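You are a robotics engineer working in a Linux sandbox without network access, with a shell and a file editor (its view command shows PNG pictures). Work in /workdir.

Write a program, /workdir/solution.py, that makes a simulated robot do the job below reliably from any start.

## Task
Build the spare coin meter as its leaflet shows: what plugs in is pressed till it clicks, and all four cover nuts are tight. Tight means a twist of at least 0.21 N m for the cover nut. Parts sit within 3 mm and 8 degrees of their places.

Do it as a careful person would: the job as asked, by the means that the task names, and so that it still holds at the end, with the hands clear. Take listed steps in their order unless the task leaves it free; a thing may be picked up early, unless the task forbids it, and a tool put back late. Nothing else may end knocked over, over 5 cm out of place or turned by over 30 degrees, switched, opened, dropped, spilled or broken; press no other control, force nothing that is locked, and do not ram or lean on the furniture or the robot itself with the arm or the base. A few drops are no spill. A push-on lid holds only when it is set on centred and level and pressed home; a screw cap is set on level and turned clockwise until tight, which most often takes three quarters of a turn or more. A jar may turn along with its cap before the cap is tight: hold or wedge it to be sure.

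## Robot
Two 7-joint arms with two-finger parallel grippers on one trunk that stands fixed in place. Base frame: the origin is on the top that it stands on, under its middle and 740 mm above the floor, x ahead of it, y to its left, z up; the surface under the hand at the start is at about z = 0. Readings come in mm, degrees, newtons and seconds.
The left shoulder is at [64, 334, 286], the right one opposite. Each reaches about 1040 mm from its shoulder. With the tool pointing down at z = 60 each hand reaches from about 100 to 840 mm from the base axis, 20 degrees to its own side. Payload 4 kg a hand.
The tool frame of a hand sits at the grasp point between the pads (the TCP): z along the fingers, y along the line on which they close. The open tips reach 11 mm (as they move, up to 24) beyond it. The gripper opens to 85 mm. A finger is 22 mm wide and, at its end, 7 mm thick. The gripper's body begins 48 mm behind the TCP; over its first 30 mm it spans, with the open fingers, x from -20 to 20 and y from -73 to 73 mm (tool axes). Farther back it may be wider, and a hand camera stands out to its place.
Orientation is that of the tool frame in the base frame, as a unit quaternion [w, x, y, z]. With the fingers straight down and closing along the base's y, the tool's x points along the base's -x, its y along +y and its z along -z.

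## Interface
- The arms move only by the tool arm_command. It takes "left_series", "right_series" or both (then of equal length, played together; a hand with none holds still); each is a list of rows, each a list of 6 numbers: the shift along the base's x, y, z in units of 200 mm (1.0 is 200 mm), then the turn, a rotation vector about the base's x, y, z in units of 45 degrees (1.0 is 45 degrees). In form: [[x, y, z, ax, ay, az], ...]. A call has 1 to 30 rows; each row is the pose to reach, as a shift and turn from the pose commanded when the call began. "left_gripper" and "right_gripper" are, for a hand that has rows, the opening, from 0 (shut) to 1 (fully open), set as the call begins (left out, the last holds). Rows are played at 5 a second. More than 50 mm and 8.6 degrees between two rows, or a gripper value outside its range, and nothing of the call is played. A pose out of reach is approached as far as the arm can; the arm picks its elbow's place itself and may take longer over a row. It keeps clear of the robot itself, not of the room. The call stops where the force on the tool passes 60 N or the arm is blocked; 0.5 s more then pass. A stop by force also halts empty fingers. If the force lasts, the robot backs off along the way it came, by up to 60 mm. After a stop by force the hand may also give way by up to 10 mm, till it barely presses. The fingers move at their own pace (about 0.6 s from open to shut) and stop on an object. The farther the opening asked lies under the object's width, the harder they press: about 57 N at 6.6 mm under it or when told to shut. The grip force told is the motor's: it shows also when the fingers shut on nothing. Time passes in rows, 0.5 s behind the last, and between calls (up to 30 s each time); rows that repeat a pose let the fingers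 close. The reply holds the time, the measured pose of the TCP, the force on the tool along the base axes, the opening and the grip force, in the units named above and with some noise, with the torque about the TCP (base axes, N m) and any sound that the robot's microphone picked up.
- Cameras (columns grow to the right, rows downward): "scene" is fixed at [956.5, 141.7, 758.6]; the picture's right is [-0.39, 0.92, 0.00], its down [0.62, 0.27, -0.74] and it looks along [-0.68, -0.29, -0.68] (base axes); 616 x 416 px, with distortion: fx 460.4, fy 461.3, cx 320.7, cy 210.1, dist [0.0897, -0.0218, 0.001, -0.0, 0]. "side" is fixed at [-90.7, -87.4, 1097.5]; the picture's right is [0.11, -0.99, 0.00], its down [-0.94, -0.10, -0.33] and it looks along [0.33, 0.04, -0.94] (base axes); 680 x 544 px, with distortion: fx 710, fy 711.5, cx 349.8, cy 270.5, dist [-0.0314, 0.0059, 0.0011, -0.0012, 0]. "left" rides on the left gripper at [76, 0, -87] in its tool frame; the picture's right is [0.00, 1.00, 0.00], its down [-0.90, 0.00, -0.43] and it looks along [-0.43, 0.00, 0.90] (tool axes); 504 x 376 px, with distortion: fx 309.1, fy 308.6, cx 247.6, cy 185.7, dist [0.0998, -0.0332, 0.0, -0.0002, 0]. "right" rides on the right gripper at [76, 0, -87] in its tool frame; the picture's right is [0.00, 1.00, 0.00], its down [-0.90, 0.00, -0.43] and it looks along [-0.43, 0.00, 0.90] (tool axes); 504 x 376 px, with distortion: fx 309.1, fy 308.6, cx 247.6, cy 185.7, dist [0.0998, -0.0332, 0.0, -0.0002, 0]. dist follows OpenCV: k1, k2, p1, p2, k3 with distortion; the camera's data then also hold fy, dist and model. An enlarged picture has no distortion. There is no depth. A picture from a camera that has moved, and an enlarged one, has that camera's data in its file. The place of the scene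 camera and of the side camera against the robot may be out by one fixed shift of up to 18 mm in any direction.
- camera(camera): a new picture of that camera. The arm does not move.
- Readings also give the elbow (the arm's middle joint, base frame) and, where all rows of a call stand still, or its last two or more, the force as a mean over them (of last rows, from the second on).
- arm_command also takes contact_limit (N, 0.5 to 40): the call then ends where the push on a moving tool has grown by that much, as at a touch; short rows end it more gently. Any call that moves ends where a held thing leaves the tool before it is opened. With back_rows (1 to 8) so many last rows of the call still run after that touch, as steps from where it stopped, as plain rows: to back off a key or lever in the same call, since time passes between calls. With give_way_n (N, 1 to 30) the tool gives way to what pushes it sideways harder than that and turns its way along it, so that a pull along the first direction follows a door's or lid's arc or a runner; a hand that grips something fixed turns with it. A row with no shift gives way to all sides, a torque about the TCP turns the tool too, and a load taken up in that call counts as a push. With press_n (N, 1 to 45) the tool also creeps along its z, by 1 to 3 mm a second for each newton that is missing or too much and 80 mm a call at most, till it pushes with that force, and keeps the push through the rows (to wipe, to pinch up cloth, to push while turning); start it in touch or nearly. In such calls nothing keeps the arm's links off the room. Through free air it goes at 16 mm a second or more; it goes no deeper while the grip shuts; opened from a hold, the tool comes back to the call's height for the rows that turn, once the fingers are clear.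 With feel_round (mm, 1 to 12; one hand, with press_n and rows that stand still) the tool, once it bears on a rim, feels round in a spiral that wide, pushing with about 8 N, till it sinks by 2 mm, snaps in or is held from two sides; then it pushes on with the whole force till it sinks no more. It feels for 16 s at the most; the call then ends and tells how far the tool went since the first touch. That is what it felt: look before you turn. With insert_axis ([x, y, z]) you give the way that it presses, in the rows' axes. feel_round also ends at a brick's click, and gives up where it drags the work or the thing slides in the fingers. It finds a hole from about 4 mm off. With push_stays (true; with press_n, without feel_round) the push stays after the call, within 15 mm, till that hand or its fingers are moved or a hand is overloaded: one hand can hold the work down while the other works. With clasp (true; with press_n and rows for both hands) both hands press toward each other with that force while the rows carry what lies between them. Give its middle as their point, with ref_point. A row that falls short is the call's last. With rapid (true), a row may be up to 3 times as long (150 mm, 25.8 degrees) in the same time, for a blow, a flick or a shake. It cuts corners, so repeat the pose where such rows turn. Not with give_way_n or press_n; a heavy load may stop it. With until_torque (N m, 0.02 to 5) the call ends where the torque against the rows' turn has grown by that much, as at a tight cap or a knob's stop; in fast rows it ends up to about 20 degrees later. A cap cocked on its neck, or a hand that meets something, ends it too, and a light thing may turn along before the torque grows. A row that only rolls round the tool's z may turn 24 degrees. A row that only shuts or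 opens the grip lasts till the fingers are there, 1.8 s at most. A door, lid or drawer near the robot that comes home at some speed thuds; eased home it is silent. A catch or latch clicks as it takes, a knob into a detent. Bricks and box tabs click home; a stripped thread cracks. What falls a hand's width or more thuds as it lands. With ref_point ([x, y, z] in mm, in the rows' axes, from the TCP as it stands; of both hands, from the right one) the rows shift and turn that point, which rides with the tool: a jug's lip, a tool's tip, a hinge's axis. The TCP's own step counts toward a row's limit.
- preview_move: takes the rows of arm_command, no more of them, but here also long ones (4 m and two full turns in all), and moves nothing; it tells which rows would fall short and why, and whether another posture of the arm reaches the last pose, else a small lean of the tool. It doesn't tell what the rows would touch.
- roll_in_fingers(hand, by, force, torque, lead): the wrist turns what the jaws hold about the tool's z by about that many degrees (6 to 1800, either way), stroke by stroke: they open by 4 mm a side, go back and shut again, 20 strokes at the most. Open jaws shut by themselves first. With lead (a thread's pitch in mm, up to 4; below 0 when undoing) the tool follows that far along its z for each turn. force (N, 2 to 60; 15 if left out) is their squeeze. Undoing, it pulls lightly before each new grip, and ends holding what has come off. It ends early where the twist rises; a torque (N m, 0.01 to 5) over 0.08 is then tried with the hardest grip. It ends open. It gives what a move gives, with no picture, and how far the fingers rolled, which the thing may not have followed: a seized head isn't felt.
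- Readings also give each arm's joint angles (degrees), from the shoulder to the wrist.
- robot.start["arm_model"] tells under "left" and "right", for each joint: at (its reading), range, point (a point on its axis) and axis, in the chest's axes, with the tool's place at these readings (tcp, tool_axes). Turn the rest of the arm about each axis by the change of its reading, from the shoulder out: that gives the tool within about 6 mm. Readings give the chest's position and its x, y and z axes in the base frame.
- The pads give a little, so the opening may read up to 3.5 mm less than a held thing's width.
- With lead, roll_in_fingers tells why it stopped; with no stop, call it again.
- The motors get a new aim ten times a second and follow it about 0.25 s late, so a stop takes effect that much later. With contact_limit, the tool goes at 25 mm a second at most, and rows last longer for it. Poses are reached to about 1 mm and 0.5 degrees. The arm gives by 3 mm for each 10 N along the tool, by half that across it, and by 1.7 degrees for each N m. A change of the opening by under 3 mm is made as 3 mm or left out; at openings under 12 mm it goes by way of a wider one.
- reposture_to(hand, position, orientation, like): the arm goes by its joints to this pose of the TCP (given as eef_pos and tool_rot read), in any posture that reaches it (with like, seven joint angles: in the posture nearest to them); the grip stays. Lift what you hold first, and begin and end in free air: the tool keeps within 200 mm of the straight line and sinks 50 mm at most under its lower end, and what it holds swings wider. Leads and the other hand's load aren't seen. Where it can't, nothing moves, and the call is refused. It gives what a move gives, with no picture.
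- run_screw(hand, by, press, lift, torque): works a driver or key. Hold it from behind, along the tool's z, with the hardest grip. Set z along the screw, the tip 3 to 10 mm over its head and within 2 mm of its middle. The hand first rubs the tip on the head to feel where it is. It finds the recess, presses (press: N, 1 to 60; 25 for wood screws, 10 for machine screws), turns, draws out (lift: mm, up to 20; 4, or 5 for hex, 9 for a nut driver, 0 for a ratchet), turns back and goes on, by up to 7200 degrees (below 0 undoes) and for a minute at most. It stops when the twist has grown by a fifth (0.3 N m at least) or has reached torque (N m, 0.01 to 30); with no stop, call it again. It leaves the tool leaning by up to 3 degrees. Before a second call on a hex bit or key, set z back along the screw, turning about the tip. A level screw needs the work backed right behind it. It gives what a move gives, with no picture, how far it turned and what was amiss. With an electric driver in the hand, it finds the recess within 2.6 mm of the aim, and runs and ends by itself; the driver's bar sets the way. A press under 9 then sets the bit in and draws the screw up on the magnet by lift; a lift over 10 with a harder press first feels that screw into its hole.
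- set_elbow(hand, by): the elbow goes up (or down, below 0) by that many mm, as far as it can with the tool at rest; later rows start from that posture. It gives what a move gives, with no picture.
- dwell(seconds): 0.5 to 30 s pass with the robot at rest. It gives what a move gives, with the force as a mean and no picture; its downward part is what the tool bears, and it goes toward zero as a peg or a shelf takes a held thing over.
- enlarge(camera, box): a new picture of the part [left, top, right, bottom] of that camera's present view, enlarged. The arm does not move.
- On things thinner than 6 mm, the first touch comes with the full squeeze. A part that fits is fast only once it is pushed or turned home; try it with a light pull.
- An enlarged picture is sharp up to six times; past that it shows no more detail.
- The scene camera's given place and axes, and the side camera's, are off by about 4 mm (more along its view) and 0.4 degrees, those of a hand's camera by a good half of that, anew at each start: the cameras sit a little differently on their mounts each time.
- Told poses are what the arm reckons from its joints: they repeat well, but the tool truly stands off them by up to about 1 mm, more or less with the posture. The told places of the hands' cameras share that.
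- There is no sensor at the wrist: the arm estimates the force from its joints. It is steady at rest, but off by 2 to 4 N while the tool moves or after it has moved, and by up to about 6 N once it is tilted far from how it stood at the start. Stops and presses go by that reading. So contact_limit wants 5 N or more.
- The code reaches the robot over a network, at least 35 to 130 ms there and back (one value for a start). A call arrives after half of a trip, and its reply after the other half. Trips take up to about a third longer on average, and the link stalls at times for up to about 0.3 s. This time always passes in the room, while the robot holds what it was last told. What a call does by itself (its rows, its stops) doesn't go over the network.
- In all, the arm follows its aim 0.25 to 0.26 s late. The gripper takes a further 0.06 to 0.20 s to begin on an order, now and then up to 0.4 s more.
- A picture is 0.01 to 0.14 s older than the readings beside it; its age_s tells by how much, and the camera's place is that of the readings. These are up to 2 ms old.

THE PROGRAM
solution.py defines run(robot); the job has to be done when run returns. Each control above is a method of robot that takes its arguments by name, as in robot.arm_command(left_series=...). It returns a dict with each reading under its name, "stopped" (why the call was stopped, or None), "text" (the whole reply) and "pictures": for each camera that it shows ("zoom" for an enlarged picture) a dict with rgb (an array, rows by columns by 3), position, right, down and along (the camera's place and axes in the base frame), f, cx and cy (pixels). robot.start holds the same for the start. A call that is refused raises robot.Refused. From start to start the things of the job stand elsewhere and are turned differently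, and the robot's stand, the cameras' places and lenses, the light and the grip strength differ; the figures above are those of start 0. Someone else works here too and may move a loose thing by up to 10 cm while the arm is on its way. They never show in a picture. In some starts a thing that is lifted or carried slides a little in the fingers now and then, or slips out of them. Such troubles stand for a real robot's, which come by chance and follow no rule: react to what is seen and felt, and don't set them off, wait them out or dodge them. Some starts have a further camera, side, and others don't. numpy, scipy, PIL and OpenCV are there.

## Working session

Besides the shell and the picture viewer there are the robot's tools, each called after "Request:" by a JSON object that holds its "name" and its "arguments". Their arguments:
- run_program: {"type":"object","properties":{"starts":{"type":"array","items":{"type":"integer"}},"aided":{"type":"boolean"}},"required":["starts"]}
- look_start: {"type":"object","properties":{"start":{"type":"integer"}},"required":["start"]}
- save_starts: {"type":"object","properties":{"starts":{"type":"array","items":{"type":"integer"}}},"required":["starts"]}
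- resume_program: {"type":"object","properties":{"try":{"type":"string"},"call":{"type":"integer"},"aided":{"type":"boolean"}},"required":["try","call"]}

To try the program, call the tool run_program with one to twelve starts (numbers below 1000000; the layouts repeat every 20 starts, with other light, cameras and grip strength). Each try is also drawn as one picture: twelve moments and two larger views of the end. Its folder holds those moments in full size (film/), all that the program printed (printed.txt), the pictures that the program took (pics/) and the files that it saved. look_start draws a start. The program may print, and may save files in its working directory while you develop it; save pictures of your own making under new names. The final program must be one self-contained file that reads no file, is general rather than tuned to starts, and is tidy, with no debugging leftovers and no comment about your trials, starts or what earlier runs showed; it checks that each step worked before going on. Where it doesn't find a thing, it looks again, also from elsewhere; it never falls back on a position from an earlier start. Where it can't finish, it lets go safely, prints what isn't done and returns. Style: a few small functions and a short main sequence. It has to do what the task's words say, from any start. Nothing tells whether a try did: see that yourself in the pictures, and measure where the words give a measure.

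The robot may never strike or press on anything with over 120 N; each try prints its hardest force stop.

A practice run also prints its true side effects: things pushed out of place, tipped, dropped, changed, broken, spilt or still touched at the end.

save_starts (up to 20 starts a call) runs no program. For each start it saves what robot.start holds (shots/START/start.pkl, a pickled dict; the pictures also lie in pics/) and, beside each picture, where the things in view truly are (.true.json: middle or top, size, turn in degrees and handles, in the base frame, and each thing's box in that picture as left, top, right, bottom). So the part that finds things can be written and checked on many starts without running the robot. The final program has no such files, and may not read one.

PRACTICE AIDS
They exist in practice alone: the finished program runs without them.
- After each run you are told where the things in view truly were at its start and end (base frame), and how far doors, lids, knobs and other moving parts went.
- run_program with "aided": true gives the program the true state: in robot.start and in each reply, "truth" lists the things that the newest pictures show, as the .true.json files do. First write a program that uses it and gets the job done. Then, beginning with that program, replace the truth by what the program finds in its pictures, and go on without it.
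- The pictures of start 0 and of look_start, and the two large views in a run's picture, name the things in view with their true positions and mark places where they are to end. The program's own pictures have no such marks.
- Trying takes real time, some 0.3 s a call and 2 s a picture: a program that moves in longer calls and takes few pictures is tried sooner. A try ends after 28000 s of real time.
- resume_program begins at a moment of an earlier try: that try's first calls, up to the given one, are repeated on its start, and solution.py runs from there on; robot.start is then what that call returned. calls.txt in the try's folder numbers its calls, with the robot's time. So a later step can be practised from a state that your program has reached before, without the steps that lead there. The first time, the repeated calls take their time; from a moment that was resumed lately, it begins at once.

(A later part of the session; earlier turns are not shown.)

View /workdir/runs/002_start1/pics/000_side.png

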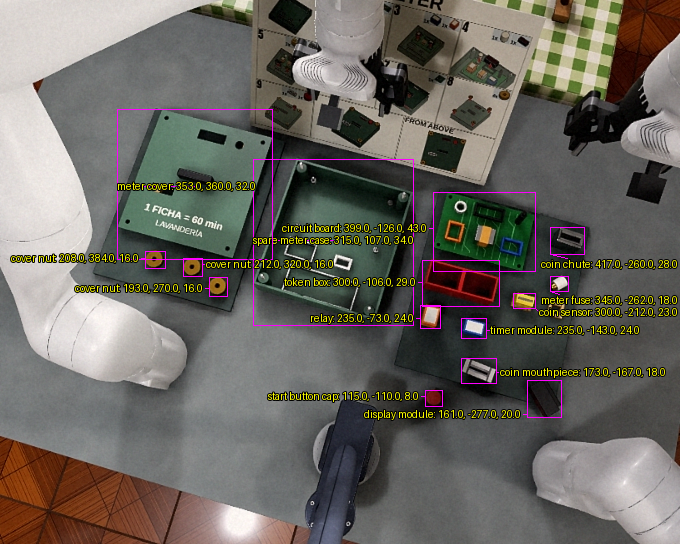

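View /workdir/runs/002_start1/pics/000_scene.png

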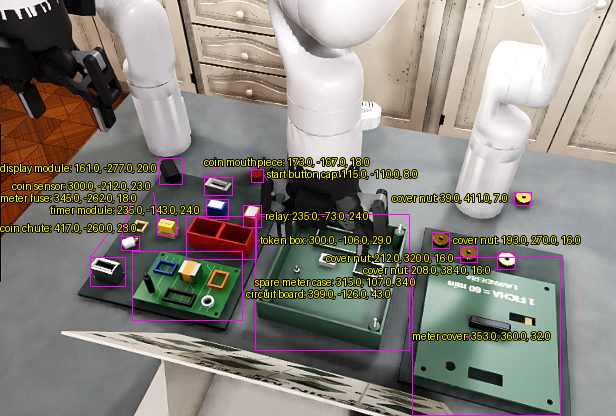

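```bash
cd /workdir; mkdir -p dev; cat > dev/tab.py <<'E'
import json,glob,pickle
for s in range(20):
    th={}
    for f in glob.glob(f'shots/{s}/pics/*.true.json'):
        for t in json.load(open(f))['things']:
            th[(t['name'],tuple(t['centre']))]=t
    st=pickle.load(open(f'shots/{s}/start.pkl','rb'))
    print('== start',s,list(st['pictures']),st['left_eef_pos'],st['right_eef_pos'],st['chest position'], st['chest axes'][0])
    for k in sorted(th):
        t=th[k]; print('  ',t['name'].ljust(18),t['centre'],t['size'],t['yaw'],t['tilt'],t['foot_top_z'],{a:b for a,b in t.items() if a not in('name','centre','size','yaw','tilt','foot_top_z','box')} or '')
E
python3 dev/tab.py | sed 's/\.0//g'
```

```text
== start 0 ['scene', 'right', 'left', 'side'] [376.5, -16.8, 256.5] [443.8, -557.4, 336.1] [-0.1, -0, 285.7] [1, 0, 0]
   circuit board      [411, -228, 43] [150, 100, 51] -90 0 [17, 68] 
   coin chute         [362, -335, 28] [40, 24, 38] 13 0 [9, 47] 
   coin mouthpiece    [155, -347, 16] [48, 22, 17] -36 30 [-4, 37] 
   coin sensor        [376, -372, 17] [28, 16, 28] 1 90 [9, 25] 
   cover nut          [-4, 250, 7] [28, 27, 14] -128 0 [0, 14] 
   cover nut          [72, 230, 7] [28, 27, 14] 3 0 [0, 14] 
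   cover nut          [183, 216, 16] [28, 27, 14] -137 0 [9, 23] 
   cover nut          [208, 154, 16] [28, 27, 14] -136 0 [9, 23] 
   display module     [218, -399, 20] [52, 22, 30] -170 90 [9, 31] 
   meter cover        [353, 260, 32] [200, 220, 22] -90 0 [21, 43] 
   meter fuse         [253, -129, 9] [18, 18, 27] 72 90 [-3, 21] 
   relay              [239, -198, 21] [24, 30, 30] -23 90 [9, 33] 
   spare meter case   [308, 1, 34] [200, 220, 67] -89 0 [0, 67] 
   start button cap   [112, -196, 8] [24, 24, 15] -55 0 [0, 15] 
   timer module       [486, -339, 14] [32, 22, 30] -104 58 [-3, 31] 
   token box          [312, -208, 29] [110, 40, 40] -90 0 [9, 49] 
== start 1 ['scene', 'right', 'left', 'side'] [444.4, 118.3, 262.1] [409.6, -208.5, 357.6] [-0.1, -0, 285.9] [1, 0004, 0]
   circuit board      [399, -126, 43] [150, 100, 51] -90 0 [17, 68] 
   coin chute         [417, -260, 28] [40, 24, 38] -94 0 [9, 47] 
   coin mouthpiece    [173, -167, 18] [48, 22, 17] 83 0 [9, 26] 
   coin sensor        [300, -212, 23] [28, 16, 28] -90 0 [9, 38] 
   cover nut          [39, 411, 7] [28, 27, 14] 64 0 [0, 14] 
   cover nut          [193, 270, 16] [28, 27, 14] -90 0 [9, 23] 
   cover nut          [208, 384, 16] [28, 27, 14] -103 0 [9, 23] 
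   cover nut          [212, 320, 16] [28, 27, 14] 177 0 [9, 23] 
   display module     [161, -277, 20] [52, 22, 30] -136 90 [9, 31] 
   meter cover        [353, 360, 32] [200, 220, 22] -90 0 [21, 43] 
   meter fuse         [345, -262, 18] [18, 18, 27] -46 90 [9, 27] 
   relay              [235, -73, 24] [24, 30, 30] -90 0 [9, 39] 
   spare meter case   [315, 107, 34] [200, 220, 67] -92 0 [0, 67] 
   start button cap   [115, -110, 8] [24, 24, 15] 69 0 [0, 15] 
   timer module       [235, -143, 24] [32, 22, 30] -90 0 [9, 39] 
   token box          [300, -106, 29] [110, 40, 40] -90 0 [9, 49] 
== start 2 ['scene', 'right', 'left', 'side'] [452.1, 82.9, 280.2] [493.5, -228.9, 314.4] [0.1, 0.1, 285.8] [1, 0004, 0]
   circuit board      [461, -178, 43] [150, 100, 51] -90 0 [17, 68] 
   coin chute         [530, -290, 25] [40, 24, 38] 42 22 [-1, 52] 
   coin mouthpiece    [263, -258, 18] [48, 22, 17] 151 0 [9, 26] 
   coin sensor        [285, -146, 17] [28, 16, 28] -90 90 [9, 25] 
   cover nut          [117, 426, 7] [28, 27, 14] -140 0 [0, 14] 
   cover nut          [214, 285, 16] [28, 27, 14] 90 0 [9, 23] 
   cover nut          [294, 463, 7] [28, 27, 14] 35 0 [0, 14] 
   cover nut          [301, 180, 9] [28, 27, 14] 170 18 [-3, 21] 
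   display module     [191, -334, 16] [52, 22, 30] -126 90 [0, 32] 
   meter cover        [403, 310, 32] [200, 220, 22] -90 0 [21, 43] 
   meter fuse         [480, -73, 9] [18, 18, 27] -83 90 [0, 18] 
   relay              [290, -205, 21] [24, 30, 30] 78 90 [9, 33] 
   spare meter case   [335, 50, 34] [200, 220, 67] -90 0 [0, 67] 
   start button cap   [153, -138, 8] [24, 24, 15] 33 0 [0, 15] 
   timer module       [279, -64, 15] [32, 22, 30] -177 180 [0, 30] 
   token box          [362, -158, 29] [110, 40, 40] -90 0 [9, 49] 
== start 3 ['scene', 'right', 'left', 'side'] [540.8, 260.9, 250.5] [435.9, -144.6, 300.4] [0.1, 0.1, 285.7] [1, 0004, 0]
   circuit board      [461, -78, 43] [150, 100, 51] -90 0 [17, 68] 
   coin chute         [553, -205, 12] [40, 24, 38] -53 90 [0, 24] 
   coin mouthpiece    [214, -228, 18] [48, 22, 17] 99 0 [9, 26] 
   coin sensor        [468, -192, 17] [28, 16, 28] 24 90 [9, 25] 
   cover nut          [110, 402, 7] [28, 27, 14] 14 0 [0, 14] 
   cover nut          [201, 331, 11] [28, 27, 14] 39 39 [-7, 28] 
   cover nut          [232, 390, 16] [28, 27, 14] -172 0 [9, 23] 
   cover nut          [285, 558, 7] [28, 27, 14] 123 0 [0, 14] 
   display module     [299, -155, 20] [52, 22, 30] -86 90 [9, 31] 
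   meter cover        [403, 410, 32] [200, 220, 22] -90 0 [21, 43] 
   meter fuse         [365, -220, 23] [18, 18, 27] -90 0 [9, 36] 
   relay              [297, -25, 24] [24, 30, 30] -90 0 [9, 39] 
   spare meter case   [382, 146, 34] [200, 220, 67] -93 0 [0, 67] 
   start button cap   [182, -136, 8] [24, 24, 15] 47 0 [0, 15] 
   timer module       [297, -95, 24] [32, 22, 30] -90 0 [9, 39] 
   token box          [362, -58, 29] [110, 40, 40] -90 0 [9, 49] 
== start 4 ['scene', 'right', 'left', 'side'] [376.4, -5, 271.7] [410.9, -473.7, 344.1] [-0.2, 0.1, 285.6] [1, 0004, 0]
   circuit board      [461, -278, 43] [150, 100, 51] -90 0 [17, 68] 
   coin chute         [435, -415, 28] [40, 24, 38] 93 0 [9, 47] 
   coin mouthpiece    [231, -321, 18] [48, 22, 17] -54 0 [9, 26] 
   coin sensor        [486, -383, 17] [28, 16, 28] 38 90 [9, 25] 
   cover nut          [114, 187, 7] [28, 27, 14] -126 0 [0, 14] 
   cover nut          [197, 303, 9] [28, 27, 14] 140 15 [-3, 20] 
   cover nut          [212, 168, 16] [28, 27, 14] -27 0 [9, 23] 
   cover nut          [390, 75, 7] [28, 27, 14] 23 0 [0, 14] 
   display module     [285, -351, 20] [52, 22, 30] 83 90 [9, 31] 
   meter cover        [403, 210, 32] [200, 220, 22] -90 0 [21, 43] 
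   meter fuse         [479, -159, 9] [18, 18, 27] 38 90 [0, 18] 
   relay              [297, -225, 24] [24, 30, 30] -90 0 [9, 39] 
   spare meter case   [324, -66, 34] [200, 220, 67] 87 0 [0, 67] 
   start button cap   [169, -234, 8] [24, 24, 15] -58 0 [0, 15] 
   timer module       [297, -295, 24] [32, 22, 30] -90 0 [9, 39] 
   token box          [362, -258, 29] [110, 40, 40] -90 0 [9, 49] 
== start 5 ['scene', 'right', 'left', 'side'] [367.8, 77.1, 339] [471.3, -270.5, 333.5] [-0.1, 0.1, 285.7] [1, 0004, 0]
   circuit board      [461, -178, 43] [150, 100, 51] -90 0 [17, 68] 
   coin chute         [493, -301, 28] [40, 24, 38] 73 0 [9, 47] 
   coin mouthpiece    [196, -296, 10] [48, 22, 17] -104 42 [-4, 24] 
   coin sensor        [236, -106, 17] [28, 16, 28] -13 90 [9, 25] 
   cover nut          [168, 382, 7] [28, 27, 14] 93 0 [0, 14] 
   cover nut          [198, 238, 9] [28, 27, 14] -78 16 [-2, 20] 
   cover nut          [245, 366, 16] [28, 27, 14] -143 0 [9, 23] 
   cover nut          [258, 292, 16] [28, 27, 14] 57 0 [9, 23] 
   display module     [278, -334, 20] [52, 22, 30] -111 90 [9, 31] 
   meter cover        [403, 310, 32] [200, 220, 22] -90 0 [21, 43] 
   meter fuse         [440, -293, 18] [18, 18, 27] 117 90 [9, 27] 
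   relay              [450, -72, 12] [24, 30, 30] -90 90 [0, 24] 
   spare meter case   [277, 53, 34] [200, 220, 67] 100 0 [0, 67] 
   start button cap   [224, -202, 17] [24, 24, 15] 94 0 [9, 24] 
   timer module       [498, -57, 11] [32, 22, 30] 126 90 [0, 22] 
   token box          [362, -158, 29] [110, 40, 40] -90 0 [9, 49] 
== start 6 ['scene', 'right', 'left', 'side'] [467.2, 278.8, 258.2] [432.4, -156, 298] [0.2, 0.1, 285.9] [1, 0, 0]
   circuit board      [461, -78, 43] [150, 100, 51] -90 0 [17, 68] 
   coin chute         [461, -212, 28] [40, 24, 38] -90 0 [9, 47] 
   coin mouthpiece    [237, -239, 18] [48, 22, 17] 113 0 [9, 26] 
   coin sensor        [392, -176, 17] [28, 16, 28] -177 90 [9, 25] 
   cover nut          [70, 428, 7] [28, 27, 14] 17 0 [0, 14] 
   cover nut          [202, 319, 12] [28, 27, 14] 78 44 [-5, 28] 
   cover nut          [228, 451, 16] [28, 27, 14] -21 0 [9, 23] 
   cover nut          [241, 386, 16] [28, 27, 14] -89 0 [9, 23] 
   display module     [308, -152, 20] [52, 22, 30] -49 90 [9, 31] 
   meter cover        [401, 418, 32] [200, 220, 22] -89 0 [21, 43] 
   meter fuse         [394, 25, 9] [18, 18, 27] 6 90 [-2, 20] 
   relay              [283, -8, 21] [24, 30, 30] -32 90 [9, 33] 
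   spare meter case   [334, 162, 34] [200, 220, 67] -90 0 [0, 67] 
   start button cap   [163, -108, 8] [24, 24, 15] 56 0 [0, 15] 
   timer module       [201, -4, 17] [32, 22, 30] 8 87 [0, 35] 
   token box          [362, -58, 29] [110, 40, 40] -90 0 [9, 49] 
== start 7 ['scene', 'right', 'left', 'side'] [451.4, -87.8, 281.1] [422.8, -462.4, 270] [0, 0.1, 285.8] [1, 0004, 0]
   circuit board      [452, -203, 38] [150, 100, 51] 89 10 [0, 76] 
   coin chute         [291, -208, 28] [40, 24, 38] 179 0 [9, 47] 
   coin mouthpiece    [196, -411, 13] [48, 22, 17] -168 17 [-2, 29] 
   coin sensor        [337, -394, 17] [28, 16, 28] 148 90 [9, 25] 
   cover nut          [82, 172, 7] [28, 27, 14] -77 0 [0, 14] 
   cover nut          [149, 209, 7] [28, 27, 14] 179 0 [0, 14] 
   cover nut          [218, 110, 16] [28, 27, 14] 85 0 [9, 23] 
   cover nut          [243, 180, 16] [28, 27, 14] -90 0 [9, 23] 
   display module     [238, -326, 20] [52, 22, 30] 128 90 [9, 31] 
   meter cover        [403, 210, 32] [200, 220, 22] -90 0 [21, 43] 
   meter fuse         [517, -393, 18] [18, 18, 27] 39 90 [8, 28] 
   relay              [178, -221, 15] [24, 30, 30] 170 180 [0, 30] 
   spare meter case   [256, -42, 34] [200, 220, 67] -85 0 [0, 67] 
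   start button cap   [169, -298, 8] [24, 24, 15] 121 0 [0, 15] 
   timer module       [297, -295, 24] [32, 22, 30] -90 0 [9, 39] 
   token box          [362, -258, 29] [110, 40, 40] -90 0 [9, 49] 
== start 8 ['scene', 'right', 'left', 'side'] [435, 149.6, 284] [435.9, -146.9, 348.9] [-0.1, -0.1, 285.9] [1, 0, 0]
   circuit board      [461, -78, 43] [150, 100, 51] -90 0 [17, 68] 
   coin chute         [461, -212, 28] [40, 24, 38] -90 0 [9, 47] 
   coin mouthpiece    [195, -239, 10] [48, 22, 17] -90 42 [-4, 24] 
   coin sensor        [343, -199, 17] [28, 16, 28] 53 90 [9, 25] 
   cover nut          [91, 437, 7] [28, 27, 14] 113 0 [0, 14] 
   cover nut          [158, 503, 7] [28, 27, 14] 80 0 [0, 14] 
   cover nut          [215, 336, 16] [28, 27, 14] 132 0 [9, 23] 
   cover nut          [489, 268, 7] [28, 27, 14] 148 0 [0, 14] 
   display module     [274, -229, 20] [52, 22, 30] 121 90 [9, 31] 
   meter cover        [403, 410, 32] [200, 220, 22] -90 0 [21, 43] 
   meter fuse         [403, -207, 18] [18, 18, 27] 86 90 [9, 27] 
   relay              [310, -14, 21] [24, 30, 30] 8 90 [9, 33] 
   spare meter case   [320, 134, 34] [200, 220, 67] -87 0 [0, 67] 
   start button cap   [171, -131, 8] [24, 24, 15] -120 0 [0, 15] 
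   timer module       [297, -95, 24] [32, 22, 30] -90 0 [9, 39] 
   token box          [362, -58, 29] [110, 40, 40] -90 0 [9, 49] 
== start 9 ['scene', 'right', 'left', 'side'] [375.1, -30.8, 349.7] [483.3, -562.2, 309.3] [0.1, 0.1, 286] [1, 0, 0]
   circuit board      [461, -278, 43] [150, 100, 51] -90 0 [17, 68] 
   coin chute         [437, -413, 28] [40, 24, 38] -180 0 [9, 47] 
   coin mouthpiece    [191, -430, 10] [48, 22, 17] 77 42 [-4, 24] 
   coin sensor        [490, -407, 17] [28, 16, 28] 37 90 [9, 25] 
   cover nut          [113, 191, 7] [28, 27, 14] 94 0 [0, 14] 
   cover nut          [204, 315, 12] [28, 27, 14] 31 52 [-6, 31] 
   cover nut          [214, 115, 16] [28, 27, 14] -64 0 [9, 23] 
   cover nut          [243, 180, 16] [28, 27, 14] -90 0 [9, 23] 
   display module     [297, -390, 24] [52, 22, 30] -90 0 [9, 39] 
   meter cover        [403, 210, 32] [200, 220, 22] -90 0 [21, 43] 
   meter fuse         [193, -192, 9] [18, 18, 27] 161 90 [-3, 21] 
   relay              [261, -214, 21] [24, 30, 30] 126 90 [9, 33] 
   spare meter case   [346, -52, 34] [200, 220, 67] 100 0 [0, 67] 
   start button cap   [168, -291, 8] [24, 24, 15] -47 0 [0, 15] 
   timer module       [297, -295, 24] [32, 22, 30] -90 0 [9, 39] 
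   token box          [362, -258, 29] [110, 40, 40] -90 0 [9, 49] 
== start 10 ['scene', 'right', 'left', 'side'] [421.6, 184.1, 335] [444.6, -117.4, 337] [0.2, 0, 285.9] [1, 0, 0]
   circuit board      [461, -78, 43] [150, 100, 51] -90 0 [17, 68] 
   coin chute         [501, -215, 28] [40, 24, 38] 57 0 [9, 47] 
   coin mouthpiece    [222, -210, 18] [48, 22, 17] 83 0 [9, 26] 
   coin sensor        [347, 23, 11] [28, 16, 28] -153 106 [0, 23] 
   cover nut          [156, 430, 7] [28, 27, 14] 45 0 [0, 14] 
   cover nut          [200, 518, 9] [28, 27, 14] 11 17 [-2, 21] 
   cover nut          [214, 322, 16] [28, 27, 14] -14 0 [9, 23] 
   cover nut          [290, 278, 9] [28, 27, 14] 12 16 [-2, 20] 
   display module     [302, -160, 20] [52, 22, 30] 8 90 [9, 31] 
   meter cover        [403, 410, 32] [200, 220, 22] -90 0 [21, 43] 
   meter fuse         [453, -218, 18] [18, 18, 27] 25 90 [9, 27] 
   relay              [288, -20, 21] [24, 30, 30] -29 90 [9, 33] 
   spare meter case   [335, 150, 34] [200, 220, 67] -90 0 [0, 67] 
   start button cap   [211, -35, 17] [24, 24, 15] 139 0 [9, 24] 
   timer module       [404, -203, 20] [32, 22, 30] 147 90 [9, 31] 
   token box          [362, -58, 29] [110, 40, 40] -90 0 [9, 49] 
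== start 11 ['scene', 'right', 'left', 'side'] [538.6, 72.7, 314.1] [515.9, -522.9, 293.4] [0.1, -0.1, 285.8] [1, 0, 0]
   circuit board      [461, -228, 43] [150, 100, 51] -90 0 [17, 68] 
   coin chute         [461, -362, 28] [40, 24, 38] -90 0 [9, 47] 
   coin mouthpiece    [268, -267, 18] [48, 22, 17] 95 0 [9, 26] 
   coin sensor        [339, -367, 18] [28, 16, 28] -88 94 [9, 27] 
   cover nut          [52, 234, 7] [28, 27, 14] 170 0 [0, 14] 
   cover nut          [196, 175, 12] [28, 27, 14] 76 50 [-7, 31] 
   cover nut          [203, 343, 16] [28, 27, 14] 23 0 [9, 23] 
   cover nut          [234, 231, 16] [28, 27, 14] -87 0 [9, 23] 
   display module     [297, -340, 24] [52, 22, 30] -90 0 [9, 39] 
   meter cover        [392, 269, 32] [200, 220, 22] -87 0 [21, 43] 
   meter fuse         [404, -370, 18] [18, 18, 27] -1 90 [9, 27] 
   relay              [313, -146, 21] [24, 30, 30] 98 90 [9, 33] 
   spare meter case   [342, 11, 34] [200, 220, 67] -84 0 [0, 67] 
   start button cap   [196, -216, 8] [24, 24, 15] -8 0 [0, 15] 
   timer module       [238, -144, 20] [32, 22, 30] -47 90 [9, 31] 
   token box          [370, -210, 29] [110, 40, 40] 86 0 [9, 49] 
== start 12 ['scene', 'right', 'left', 'side'] [375.6, -19.3, 252.3] [379.4, -441, 358.6] [0, 0, 285.8] [1, 0004, 0]
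   circuit board      [411, -228, 43] [150, 100, 51] -90 0 [17, 68] 
   coin chute         [411, -362, 28] [40, 24, 38] -90 0 [9, 47] 
   coin mouthpiece    [190, -300, 18] [48, 22, 17] -90 0 [9, 26] 
   coin sensor        [450, -363, 17] [28, 16, 28] -61 90 [9, 25] 
   cover nut          [-11, 281, 7] [28, 27, 14] -56 0 [0, 14] 
   cover nut          [61, 251, 7] [28, 27, 14] 26 0 [0, 14] 
   cover nut          [193, 230, 16] [28, 27, 14] -90 0 [9, 23] 
   cover nut          [198, 133, 13] [28, 27, 14] -111 57 [-5, 31] 
   display module     [274, -320, 20] [52, 22, 30] -96 90 [9, 31] 
   meter cover        [353, 260, 32] [200, 220, 22] -90 0 [21, 43] 
   meter fuse         [248, -121, 9] [18, 18, 27] 104 90 [-3, 21] 
   relay              [359, -359, 21] [24, 30, 30] -33 90 [9, 33] 
   spare meter case   [332, 0, 34] [200, 220, 67] -179 0 [0, 67] 
   start button cap   [190, -210, 17] [24, 24, 15] -90 0 [9, 24] 
   timer module       [216, -148, 20] [32, 22, 30] -165 90 [9, 31] 
   token box          [312, -208, 29] [110, 40, 40] -90 0 [9, 49] 
== start 13 ['scene', 'right', 'left', 'side'] [375.3, -28, 256.1] [417.6, -404.4, 279.4] [-0, 0.2, 285.8] [1, 0004, 0]
   circuit board      [404, -202, 43] [150, 100, 51] 96 0 [17, 68] 
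   coin chute         [411, -362, 28] [40, 24, 38] -90 0 [9, 47] 
   coin mouthpiece    [193, -312, 18] [48, 22, 17] -176 0 [9, 26] 
   coin sensor        [460, -338, 17] [28, 16, 28] -107 90 [9, 25] 
   cover nut          [96, 239, 7] [28, 27, 14] 115 0 [0, 14] 
   cover nut          [150, 197, 9] [28, 27, 14] -174 17 [-2, 20] 
   cover nut          [200, 237, 16] [28, 27, 14] -52 0 [9, 23] 
   cover nut          [202, 286, 16] [28, 27, 14] 72 0 [9, 23] 
   display module     [228, -398, 20] [52, 22, 30] 146 90 [9, 31] 
   meter cover        [353, 260, 32] [200, 220, 22] -90 0 [21, 43] 
   meter fuse         [372, -322, 18] [18, 18, 27] 52 90 [9, 27] 
   relay              [212, -147, 21] [24, 30, 30] 98 90 [9, 33] 
   spare meter case   [266, -3, 34] [200, 220, 67] -92 0 [0, 67] 
   start button cap   [124, -277, 8] [24, 24, 15] 146 0 [0, 15] 
   timer module       [247, -245, 24] [32, 22, 30] -90 0 [9, 39] 
   token box          [312, -208, 29] [110, 40, 40] -90 0 [9, 49] 
== start 14 ['scene', 'right', 'left', 'side'] [447.3, 104.3, 272.4] [480.6, -317.9, 282.2] [-0, 0.1, 285.7] [1, 0, 0]
   circuit board      [461, -178, 43] [150, 100, 51] -90 0 [17, 68] 
   coin chute         [491, -290, 28] [40, 24, 38] 164 0 [9, 47] 
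   coin mouthpiece    [312, -348, 18] [48, 22, 17] -92 0 [9, 26] 
   coin sensor        [362, -264, 23] [28, 16, 28] -90 0 [9, 38] 
   cover nut          [171, 443, 7] [28, 27, 14] -159 0 [0, 14] 
   cover nut          [215, 288, 16] [28, 27, 14] 44 0 [9, 23] 
   cover nut          [283, 453, 7] [28, 27, 14] 94 0 [0, 14] 
   cover nut          [495, 157, 7] [28, 27, 14] 78 0 [0, 14] 
   display module     [294, -261, 20] [52, 22, 30] 98 90 [9, 31] 
   meter cover        [403, 310, 32] [200, 220, 22] -90 0 [21, 43] 
   meter fuse         [397, -302, 18] [18, 18, 27] 127 90 [9, 27] 
   relay              [267, -83, 19] [24, 30, 30] 90 76 [-2, 39] 
   spare meter case   [327, 62, 34] [200, 220, 67] -94 0 [0, 67] 
   start button cap   [155, -162, 8] [24, 24, 15] -23 0 [0, 15] 
   timer module       [500, -71, 11] [32, 22, 30] 132 90 [0, 22] 
   token box          [362, -158, 29] [110, 40, 40] -90 0 [9, 49] 
== start 15 ['scene', 'right', 'left', 'side'] [374.7, -31, 348.9] [408.8, -632.2, 270.1] [-0, 0.1, 285.8] [1, 0004, 0]
   circuit board      [461, -278, 43] [150, 100, 51] -90 0 [17, 68] 
   coin chute         [487, -406, 28] [40, 24, 38] 109 0 [9, 47] 
   coin mouthpiece    [212, -336, 18] [48, 22, 17] 77 0 [9, 26] 
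   coin sensor        [373, -241, 17] [28, 16, 28] 89 90 [9, 25] 
   cover nut          [76, 186, 7] [28, 27, 14] 18 0 [0, 14] 
   cover nut          [213, 251, 16] [28, 27, 14] -180 0 [9, 23] 
   cover nut          [223, 168, 16] [28, 27, 14] -40 0 [9, 23] 
   cover nut          [243, 120, 16] [28, 27, 14] -90 0 [9, 23] 
   display module     [242, -407, 20] [52, 22, 30] -11 90 [9, 31] 
   meter cover        [403, 210, 32] [200, 220, 22] -90 0 [21, 43] 
   meter fuse         [365, -420, 23] [18, 18, 27] -90 0 [9, 36] 
   relay              [322, -232, 21] [24, 30, 30] 119 90 [9, 33] 
   spare meter case   [317, -54, 34] [200, 220, 67] -95 0 [0, 67] 
   start button cap   [151, -232, 8] [24, 24, 15] 65 0 [0, 15] 
   timer module       [420, -410, 20] [32, 22, 30] -43 90 [9, 31] 
   token box          [320, -301, 29] [110, 40, 40] -174 0 [9, 49] 
== start 16 ['scene', 'right', 'left', 'side'] [453.3, -74.3, 336.8] [445, -486, 295] [-0, -0, 285.7] [1, 0004, 0]
   circuit board      [461, -278, 43] [150, 100, 51] -90 0 [17, 68] 
   coin chute         [493, -159, 19] [40, 24, 38] -59 0 [0, 38] 
   coin mouthpiece    [203, -363, 15] [48, 22, 17] 2 24 [-3, 33] 
   coin sensor        [477, -394, 17] [28, 16, 28] -94 90 [9, 25] 
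   cover nut          [72, 216, 7] [28, 27, 14] 96 0 [0, 14] 
   cover nut          [221, 343, 9] [28, 27, 14] -158 15 [-3, 20] 
   cover nut          [233, 102, 16] [28, 27, 14] 90 0 [9, 23] 
   cover nut          [243, 180, 16] [28, 27, 14] -90 0 [9, 23] 
   display module     [241, -433, 20] [52, 22, 30] 159 90 [9, 31] 
   meter cover        [403, 210, 32] [200, 220, 22] -90 0 [21, 43] 
   meter fuse         [280, -210, 18] [18, 18, 27] 87 90 [9, 27] 
   relay              [405, -411, 21] [24, 30, 30] -74 90 [9, 33] 
   spare meter case   [324, -44, 34] [200, 220, 67] -94 0 [0, 67] 
   start button cap   [166, -264, 8] [24, 24, 15] 27 0 [0, 15] 
   timer module       [338, -393, 20] [32, 22, 30] 148 90 [9, 31] 
   token box          [362, -258, 29] [110, 40, 40] -90 0 [9, 49] 
== start 17 ['scene', 'right', 'left', 'side'] [460, 0.7, 358.9] [430.1, -575.7, 263.6] [0.1, 0.1, 285.6] [1, 0, 0]
   circuit board      [461, -278, 43] [150, 100, 51] -90 0 [17, 68] 
   coin chute         [514, -390, 28] [40, 24, 38] 54 0 [9, 47] 
   coin mouthpiece    [291, -446, 18] [48, 22, 17] 88 0 [9, 26] 
   coin sensor        [480, -154, 8] [28, 16, 28] -60 90 [0, 16] 
   cover nut          [68, 251, 7] [28, 27, 14] 174 0 [0, 14] 
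   cover nut          [125, 179, 7] [28, 27, 14] -22 0 [0, 14] 
   cover nut          [221, 170, 16] [28, 27, 14] 90 0 [9, 23] 
   cover nut          [265, 178, 16] [28, 27, 14] 80 0 [9, 23] 
   display module     [229, -436, 20] [52, 22, 30] 100 90 [9, 31] 
   meter cover        [403, 210, 32] [200, 220, 22] -90 0 [21, 43] 
   meter fuse         [365, -420, 23] [18, 18, 27] -90 0 [9, 36] 
   relay              [243, -204, 21] [24, 30, 30] 72 90 [9, 33] 
   spare meter case   [302, -54, 34] [200, 220, 67] -99 0 [0, 67] 
   start button cap   [170, -272, 8] [24, 24, 15] -98 0 [0, 15] 
   timer module       [435, -398, 20] [32, 22, 30] 131 90 [9, 31] 
   token box          [362, -258, 29] [110, 40, 40] -90 0 [9, 49] 
== start 18 ['scene', 'right', 'left', 'side'] [453.9, 72.8, 251.3] [461.9, -390.9, 327.9] [-0, 0, 285.8] [1, 0004, 0]
   circuit board      [461, -178, 43] [150, 100, 51] -90 0 [17, 68] 
   coin chute         [412, -323, 28] [40, 24, 38] 133 0 [9, 47] 
   coin mouthpiece    [270, -316, 18] [48, 22, 17] 140 0 [9, 26] 
   coin sensor        [317, -75, 11] [28, 16, 28] -147 105 [0, 22] 
   cover nut          [195, 390, 7] [28, 27, 14] 26 0 [0, 14] 
   cover nut          [220, 219, 16] [28, 27, 14] -148 0 [9, 23] 
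   cover nut          [257, 277, 16] [28, 27, 14] -143 0 [9, 23] 
   cover nut          [263, 355, 16] [28, 27, 14] -16 0 [9, 23] 
   display module     [192, -303, 16] [52, 22, 30] 13 87 [0, 33] 
   meter cover        [403, 310, 32] [200, 220, 22] -90 0 [21, 43] 
   meter fuse         [482, -74, 9] [18, 18, 27] -55 90 [0, 18] 
   relay              [193, -103, 16] [24, 30, 30] -180 81 [-1, 34] 
   spare meter case   [313, 62, 34] [200, 220, 67] -87 0 [0, 67] 
   start button cap   [186, -253, 8] [24, 24, 15] -151 0 [0, 15] 
   timer module       [508, -297, 20] [32, 22, 30] -85 90 [9, 31] 
   token box          [299, -180, 29] [110, 40, 40] -79 0 [9, 49] 
== start 19 ['scene', 'right', 'left', 'side'] [510.2, 364.5, 308] [438.5, -139.8, 336.7] [-0, -0, 285.7] [1, 0004, 0]
   circuit board      [461, -78, 43] [150, 100, 51] -90 0 [17, 68] 
   coin chute         [453, -187, 28] [40, 24, 38] -2 0 [9, 47] 
   coin mouthpiece    [195, -196, 10] [48, 22, 17] -106 19 [-2, 21] 
   coin sensor        [243, -8, 17] [28, 16, 28] 95 90 [9, 25] 
   cover nut          [107, 480, 7] [28, 27, 14] 178 0 [0, 14] 
   cover nut          [205, 324, 16] [28, 27, 14] 143 0 [9, 23] 
   cover nut          [224, 376, 16] [28, 27, 14] -89 0 [9, 23] 
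   cover nut          [282, 564, 7] [28, 27, 14] -89 0 [0, 14] 
   display module     [329, -214, 20] [52, 22, 30] -81 90 [9, 31] 
   meter cover        [384, 408, 32] [200, 220, 22] -89 0 [21, 43] 
   meter fuse         [339, -141, 18] [18, 18, 27] 16 90 [9, 27] 
   relay              [316, 0, 21] [24, 30, 30] 40 90 [9, 33] 
   spare meter case   [366, 143, 34] [200, 220, 67] -84 0 [0, 67] 
   start button cap   [177, -125, 8] [24, 24, 15] -129 0 [0, 15] 
   timer module       [297, -95, 24] [32, 22, 30] -90 0 [9, 39] 
   token box          [362, -58, 29] [110, 40, 40] -90 0 [9, 49] 
```

```bash
cd /workdir; cat > dev/lib0.py <<'E'
import numpy as np, cv2, pickle, json
from scipy.spatial.transform import Rotation as Rot
DOWN = np.diag([-1.0, 1.0, -1.0])
def rz(d): return Rot.from_euler('z', d, degrees=True).as_matrix()
def ry(d): return Rot.from_euler('y', d, degrees=True).as_matrix()
def rx(d): return Rot.from_euler('x', d, degrees=True).as_matrix()
class B:
    def __init__(s, robot):
        s.r = robot; s.last = robot.start; s.n = 0
    def pose(s, h):
        w, x, y, z = s.last[h + '_tool_rot']
        return np.array(s.last[h + '_eef_pos'], float), Rot.from_quat([x, y, z, w]).as_matrix()
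    def go(s, h, p, R=None, grip=None, step=45, ang=8, hold=1, **kw):
        p0, R0 = s.pose(h)
        R = R0 if R is None else R
        d = np.array(p, float) - p0; v = Rot.from_matrix(R @ R0.T).as_rotvec(degrees=True)
        n = int(max(1, np.ceil(np.linalg.norm(d) / step), np.ceil(np.linalg.norm(v) / ang)))
        if n + hold > 30:
            s.go(h, p0 + d / 2, Rot.from_rotvec(v / 2, degrees=True).as_matrix() @ R0, grip, step, ang, 0, **kw)
            return s.go(h, p, R, grip, step, ang, hold, **kw)
        rows = [[*(d * i / n / 200), *(v * i / n / 45)] for i in range(1, n + 1)]
        rows += [rows[-1]] * hold
        a = {h + '_series': [[float(x) for x in r] for r in rows]}
        if grip is not None: a[h + '_gripper'] = grip / 85
        s.last = s.r.arm_command(**a, **kw)
        if s.last['stopped']: print('STOP', s.last['stopped'])
        return s.last
    def pic(s, c, name=None):
        s.last = s.r.camera(camera=c)
        p = s.last['pictures'][c]
        return p
    def zoom(s, c, box):
        s.last = s.r.enlarge(camera=c, box=[int(b) for b in box])
        return s.last['pictures']['zoom']
    def look(s, h, target, dist, yaw=0, pitch=0):
        """camera at dist from target, looking along direction with pitch from vertical"""
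        R = rz(yaw) @ ry(25.5 - pitch) @ DOWN
        along = R @ np.array([-0.4308, 0, 0.9024])
        cam = np.array(target, float) - along * dist
        return s.go(h, cam - R @ np.array([76, 0, -87.]), R)
E
cat dev/lib0.py > solution.py; cat >> solution.py <<'E'
def run(robot):
    b = B(robot)
    r = b.go('right', [400, -350, 350], DOWN)
    print(r['text']); print(r.keys(), list(r['pictures']))
    r = b.go('left', [400, 450, 350], DOWN)
    b.pic('side')
    print(b.last.keys())
    z = b.zoom('side', [240, 0, 550, 190])
    print({k:(v if k!='rgb' else v.shape) for k,v in z.items()})
    b.look('left', [600, 110, 100], 330, 0, 40)
    print(b.last['text'])
    b.pic('left')
    for x0 in (60, 190, 310):
        for y0 in (30, 130, 230):
            z = b.zoom('left', [x0, y0, x0 + 140, y0 + 110])
    print({k:(v if k!='rgb' else v.shape) for k,v in z.items()})
    print(b.last['text'])
E
```

```text
(no output)
```

Request:
{"name": "run_program", "arguments": {"starts": [1], "aided": true}}

```text
start 1: the program crashed; ended at 5 s after 4 calls; force stops 0; side effects: none; picture: runs/003_start1/film.png
truly, at the start (base frame, mm): spare meter case middle [315.0, 107.0, 34.0], turned -92.0 degrees; circuit board middle [399.0, -126.0, 43.0], turned -90.0 degrees; coin chute middle [417.0, -260.0, 28.0], turned -94.0 degrees; token box middle [300.0, -106.0, 29.0], turned -90.0 degrees; meter cover middle [353.0, 360.0, 32.0], turned -90.0 degrees; relay middle [235.0, -73.0, 24.0], turned -90.0 degrees; timer module middle [235.0, -143.0, 24.0], turned -90.0 degrees; display module middle [161.0, -277.0, 20.0], turned -136.0 degrees; meter fuse middle [345.0, -262.0, 18.0], turned -46.0 degrees; coin sensor middle [300.0, -212.0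, 23.0], turned -90.0 degrees; cover nut middle [208.0, 384.0, 16.0], turned -103.0 degrees; cover nut middle [39.0, 411.0, 7.0], turned 64.0 degrees; cover nut middle [212.0, 320.0, 16.0], turned 177.0 degrees; cover nut middle [193.0, 270.0, 16.0], turned -90.0 degrees; start button cap middle [115.0, -110.0, 8.0], turned 69.0 degrees; coin mouthpiece middle [173.0, -167.0, 18.0], turned 83.0 degrees
truly, at the end (base frame, mm): spare meter case middle [315.0, 107.0, 34.0], turned -92.0 degrees; circuit board middle [399.0, -126.0, 43.0], turned -90.0 degrees; coin chute middle [417.0, -260.0, 28.0], turned -94.0 degrees; token box middle [300.0, -106.0, 29.0], turned -90.0 degrees; meter cover middle [353.0, 360.0, 32.0], turned -90.0 degrees; relay middle [235.0, -73.0, 24.0], turned -90.0 degrees; timer module middle [235.0, -143.0, 24.0], turned -90.0 degrees; display module middle [161.0, -277.0, 20.0], turned -136.0 degrees; meter fuse middle [345.0, -262.0, 18.0], turned -46.0 degrees; coin sensor middle [300.0, -212.0, 23.0], turned -90.0 degrees; cover nut middle [208.0, 384.0, 16.0], turned -103.0 degrees; cover nut middle [39.0, 411.0, 7.0], turned 64.0 degrees; cover nut middle [212.0, 320.0, 16.0], turned 177.0 degrees; cover nut middle [193.0, 270.0, 16.0], turned -90.0 degrees; start button cap middle [115.0, -110.0, 8.0], turned 69.0 degrees; coin mouthpiece middle [173.0, -167.0, 18.0], turned 83.0 degrees
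time_s: 1.9
left_eef_pos: [444.4, 118.1, 262.1]
left_tool_rot: [0.0, 0.0, 1.0, 0.0]
left_contact_force: [0.1, -0.1, 0.0]
left_moment: [0.01, 0.02, 0.02]
left_width: 85.3
left_grasp_force: 0.0
left_joint angles: [5.6, 23.7, -33.7, 89.4, 13.6, 71.1, 138.5]
left_elbow: [226.0, 320.0, 672.0]
right_eef_pos: [399.8, -350.1, 349.9]
right_tool_rot: [0.0, 0.0, 1.0, 0.001]
right_contact_force: [1.3, -1.3, 2.4]
right_moment: [0.05, 0.18, -0.04]
right_width: 85.3
right_grasp_force: 0.0
right_joint angles: [-65.9, 19.7, -83.6, 92.9, 19.6, 85.1, 161.1]
right_elbow: [105.0, -458.0, 684.2]
right joints allow a turn about the tool's z of: [350.0, -60.0]
chest position: [-0.1, -0.0, 285.9]
chest axes: [[1.0, 0.0, 0.0], [0.0, 1.0, 0.0], [0.0, 0.0, 1.0]]
dict_keys(['stopped', 'text', 'time_s', 'left_eef_pos', 'left_tool_rot', 'left_contact_force', 'left_moment', 'left_width', 'left_grasp_force', 'left_joint angles', 'left_elbow', 'right_eef_pos', 'right_tool_rot', 'right_contact_force', 'right_moment', 'right_width', 'right_grasp_force', 'right_joint angles', 'right_elbow', "right joints allow a turn about the tool's z of", 'chest position', 'chest axes', 'truth', 'pictures']) []
dict_keys(['stopped', 'text', 'taken', 'truth', 'pictures'])
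{'position': array([  43.4,    8.2, 1037.5]), 'right': array([ 0.269 , -0.9631,  0.    ]), 'down': array([-0.9365, -0.2615, -0.2338]), 'along': array([ 0.2251,  0.0629, -0.9723]), 'f': 1378.0, 'cx': 239.8, 'cy': 617.4, 'age_s': 0.097, 'rgb': (545, 680, 3)}
Traceback (most recent call last):
  File "solution.py", line 50, in run
    b.look('left', [600, 110, 100], 330, 0, 40)
    ~~~~~~^^^^^^^^^^^^^^^^^^^^^^^^^^^^^^^^^^^^^
  File "solution.py", line 40, in look
    return s.go(h, cam - R @ np.array([76, 0, -87.]), R)
           ~~~~^^^^^^^^^^^^^^^^^^^^^^^^^^^^^^^^^^^^^^^^^
  File "solution.py", line 14, in go
    p0, R0 = s.pose(h)
             ~~~~~~^^^
  File "solution.py", line 11, in pose
    w, x, y, z = s.last[h + '_tool_rot']
                 ~~~~~~^^^^^^^^^^^^^^^^^
KeyError: 'left_tool_rot'
```

```bash
cd /workdir; python3 - <<'E'
s=open('dev/lib0.py').read()
s=s.replace("""        s.last = s.r.camera(camera=c)
        p = s.last['pictures'][c]
        return p""","""        s.pr = s.r.camera(camera=c)
        return s.pr['pictures'][c]""").replace("""        s.last = s.r.enlarge(camera=c, box=[int(b) for b in box])
        return s.last['pictures']['zoom']""","""        s.pr = s.r.enlarge(camera=c, box=[int(b) for b in box])
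        return s.pr['pictures']['zoom']""")
open('dev/lib0.py','w').write(s)
E
cat dev/lib0.py > solution.py; cat >> solution.py <<'E'
def run(robot):
    b = B(robot)
    r = b.go('right', [400, -350, 350], DOWN)
    b.look('left', [600, 110, 100], 330, 0, 40)
    print(b.last['text'])
    b.pic('left')
    print(b.pr['text'], b.pr['taken'])
    for y0 in (30, 130, 230):
        for x0 in (60, 190, 310):
            z = b.zoom('left', [x0, y0, x0 + 140, y0 + 110])
    print({k:(v if k!='rgb' else v.shape) for k,v in z.items()})
    print(b.pr['text'])
E
ls -R runs/003_start1 | head -40
```

```text
runs/003_start1:
calls.txt
film
film.png
pics
printed.txt
solution.py

runs/003_start1/film:
00_0s.png
01_0s.png
02_0s.png
03_5s.png
04_5s.png
05_5s.png
06_5s.png
07_5s.png
08_5s.png
09_5s.png
10_5s.png
11_5s.png

runs/003_start1/pics:
000_left.json
000_left.png
000_right.json
000_right.png
000_scene.json
000_scene.png
000_side.json
000_side.png
003_side.json
003_side.png
004_zoom.json
004_zoom.png
```

Request:
{"name": "run_program", "arguments": {"starts": [1]}}

```text
start 1: the program ran to its end; ended at 4 s after 12 calls; force stops 0; side effects: none; picture: runs/004_start1/film.png
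truly, at the start (base frame, mm): spare meter case middle [315.0, 107.0, 34.0], turned -92.0 degrees; circuit board middle [399.0, -126.0, 43.0], turned -90.0 degrees; coin chute middle [417.0, -260.0, 28.0], turned -94.0 degrees; token box middle [300.0, -106.0, 29.0], turned -90.0 degrees; meter cover middle [353.0, 360.0, 32.0], turned -90.0 degrees; relay middle [235.0, -73.0, 24.0], turned -90.0 degrees; timer module middle [235.0, -143.0, 24.0], turned -90.0 degrees; display module middle [161.0, -277.0, 20.0], turned -136.0 degrees; meter fuse middle [345.0, -262.0, 18.0], turned -46.0 degrees; coin sensor middle [300.0, -212.0, 23.0], turned -90.0 degrees; cover nut middle [208.0, 384.0, 16.0], turned -103.0 degrees; cover nut middle [39.0, 411.0, 7.0], turned 64.0 degrees; cover nut middle [212.0, 320.0, 16.0], turned 177.0 degrees; cover nut middle [193.0, 270.0, 16.0], turned -90.0 degrees; start button cap middle [115.0, -110.0, 8.0], turned 69.0 degrees; coin mouthpiece middle [173.0, -167.0, 18.0], turned 83.0 degrees
truly, at the end (base frame, mm): spare meter case middle [315.0, 107.0, 34.0], turned -92.0 degrees; circuit board middle [399.0, -126.0, 43.0], turned -90.0 degrees; coin chute middle [417.0, -260.0, 28.0], turned -94.0 degrees; token box middle [300.0, -106.0, 29.0], turned -90.0 degrees; meter cover middle [353.0, 360.0, 32.0], turned -90.0 degrees; relay middle [235.0, -73.0, 24.0], turned -90.0 degrees; timer module middle [235.0, -143.0, 24.0], turned -90.0 degrees; display module middle [161.0, -277.0, 20.0], turned -136.0 degrees; meter fuse middle [345.0, -262.0, 18.0], turned -46.0 degrees; coin sensor middle [300.0, -212.0, 23.0], turned -90.0 degrees; cover nut middle [208.0, 384.0, 16.0], turned -103.0 degrees; cover nut middle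 [39.0, 411.0, 7.0], turned 64.0 degrees; cover nut middle [212.0, 320.0, 16.0], turned 177.0 degrees; cover nut middle [193.0, 270.0, 16.0], turned -90.0 degrees; start button cap middle [115.0, -110.0, 8.0], turned 69.0 degrees; coin mouthpiece middle [173.0, -167.0, 18.0], turned 83.0 degrees
time_s: 3.1
left_eef_pos: [483.4, 109.8, 287.6]
left_tool_rot: [0.124, -0.001, 0.992, 0.002]
left_contact_force: [0.3, 2.0, -0.6]
left_moment: [-0.39, 0.07, -0.17]
left_width: 85.3
left_grasp_force: 0.0
left_joint angles: [8.7, 18.8, -32.1, 92.5, 21.5, 61.7, 132.7]
left_elbow: [192.0, 316.1, 685.0]
right_eef_pos: [399.8, -350.1, 349.9]
right_tool_rot: [0.0, 0.0, 1.0, 0.0]
right_contact_force: [1.0, -1.3, 2.2]
right_moment: [0.04, 0.14, -0.04]
right_width: 85.3
right_grasp_force: 0.0
right_joint angles: [-65.9, 19.7, -83.6, 92.9, 19.6, 85.1, 161.1]
right_elbow: [105.0, -458.0, 684.2]
left joints allow a turn about the tool's z of: [80.0, -330.0]
chest position: [-0.1, -0.0, 285.9]
chest axes: [[1.0, 0.0, 0.0], [0.0, 1.0, 0.0], [0.0, 0.0, 1.0]]
taken 
{'position': array([388.7, 109.8, 352.7]), 'right': array([-0.002 ,  1.    ,  0.0029]), 'down': array([ 7.686e-01, -3.000e-04,  6.397e-01]), 'along': array([ 0.6397,  0.0035, -0.7686]), 'f': 1077.9, 'cx': -195.1, 'cy': -149.5, 'age_s': 0.039, 'rgb': (376, 504, 3)}
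3.49 times; it has an f, cx and cy of its own
```

```bash
cd /workdir; ls runs/004_start1/pics; cat > dev/mont.py <<'E'
import sys,cv2,numpy as np
out=sys.argv[1]; nc=int(sys.argv[2]); sc=float(sys.argv[3]); fs=sys.argv[4:]
ims=[cv2.imread(f) for f in fs]
h=max(i.shape[0] for i in ims); w=max(i.shape[1] for i in ims)
nr=(len(ims)+nc-1)//nc
M=np.zeros((nr*h,nc*w,3),np.uint8)
for k,i in enumerate(ims):
    M[k//nc*h:k//nc*h+i.shape[0],k%nc*w:k%nc*w+i.shape[1]]=i
M=cv2.resize(M,None,fx=sc,fy=sc,interpolation=cv2.INTER_AREA if sc<1 else cv2.INTER_CUBIC)
cv2.imwrite(out,M)
E
python3 - <<'E'
import cv2,glob,numpy as np
fs=sorted(glob.glob('/workdir/runs/004_start1/pics/*zoom.png'))
ims=[cv2.imread(f) for f in fs]
M=np.vstack([np.hstack(ims[i*3:i*3+3]) for i in range(3)])
cv2.imwrite('/workdir/dev/m.png',M[::-1,::-1])
E
```

```text
000_left.json
000_left.png
000_right.json
000_right.png
000_scene.json
000_scene.png
000_side.json
000_side.png
003_left.json
003_left.png
004_zoom.json
004_zoom.png
005_zoom.json
005_zoom.png
006_zoom.json
006_zoom.png
007_zoom.json
007_zoom.png
008_zoom.json
008_zoom.png
009_zoom.json
009_zoom.png
010_zoom.json
010_zoom.png
011_zoom.json
011_zoom.png
012_zoom.json
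012_zoom.png
```

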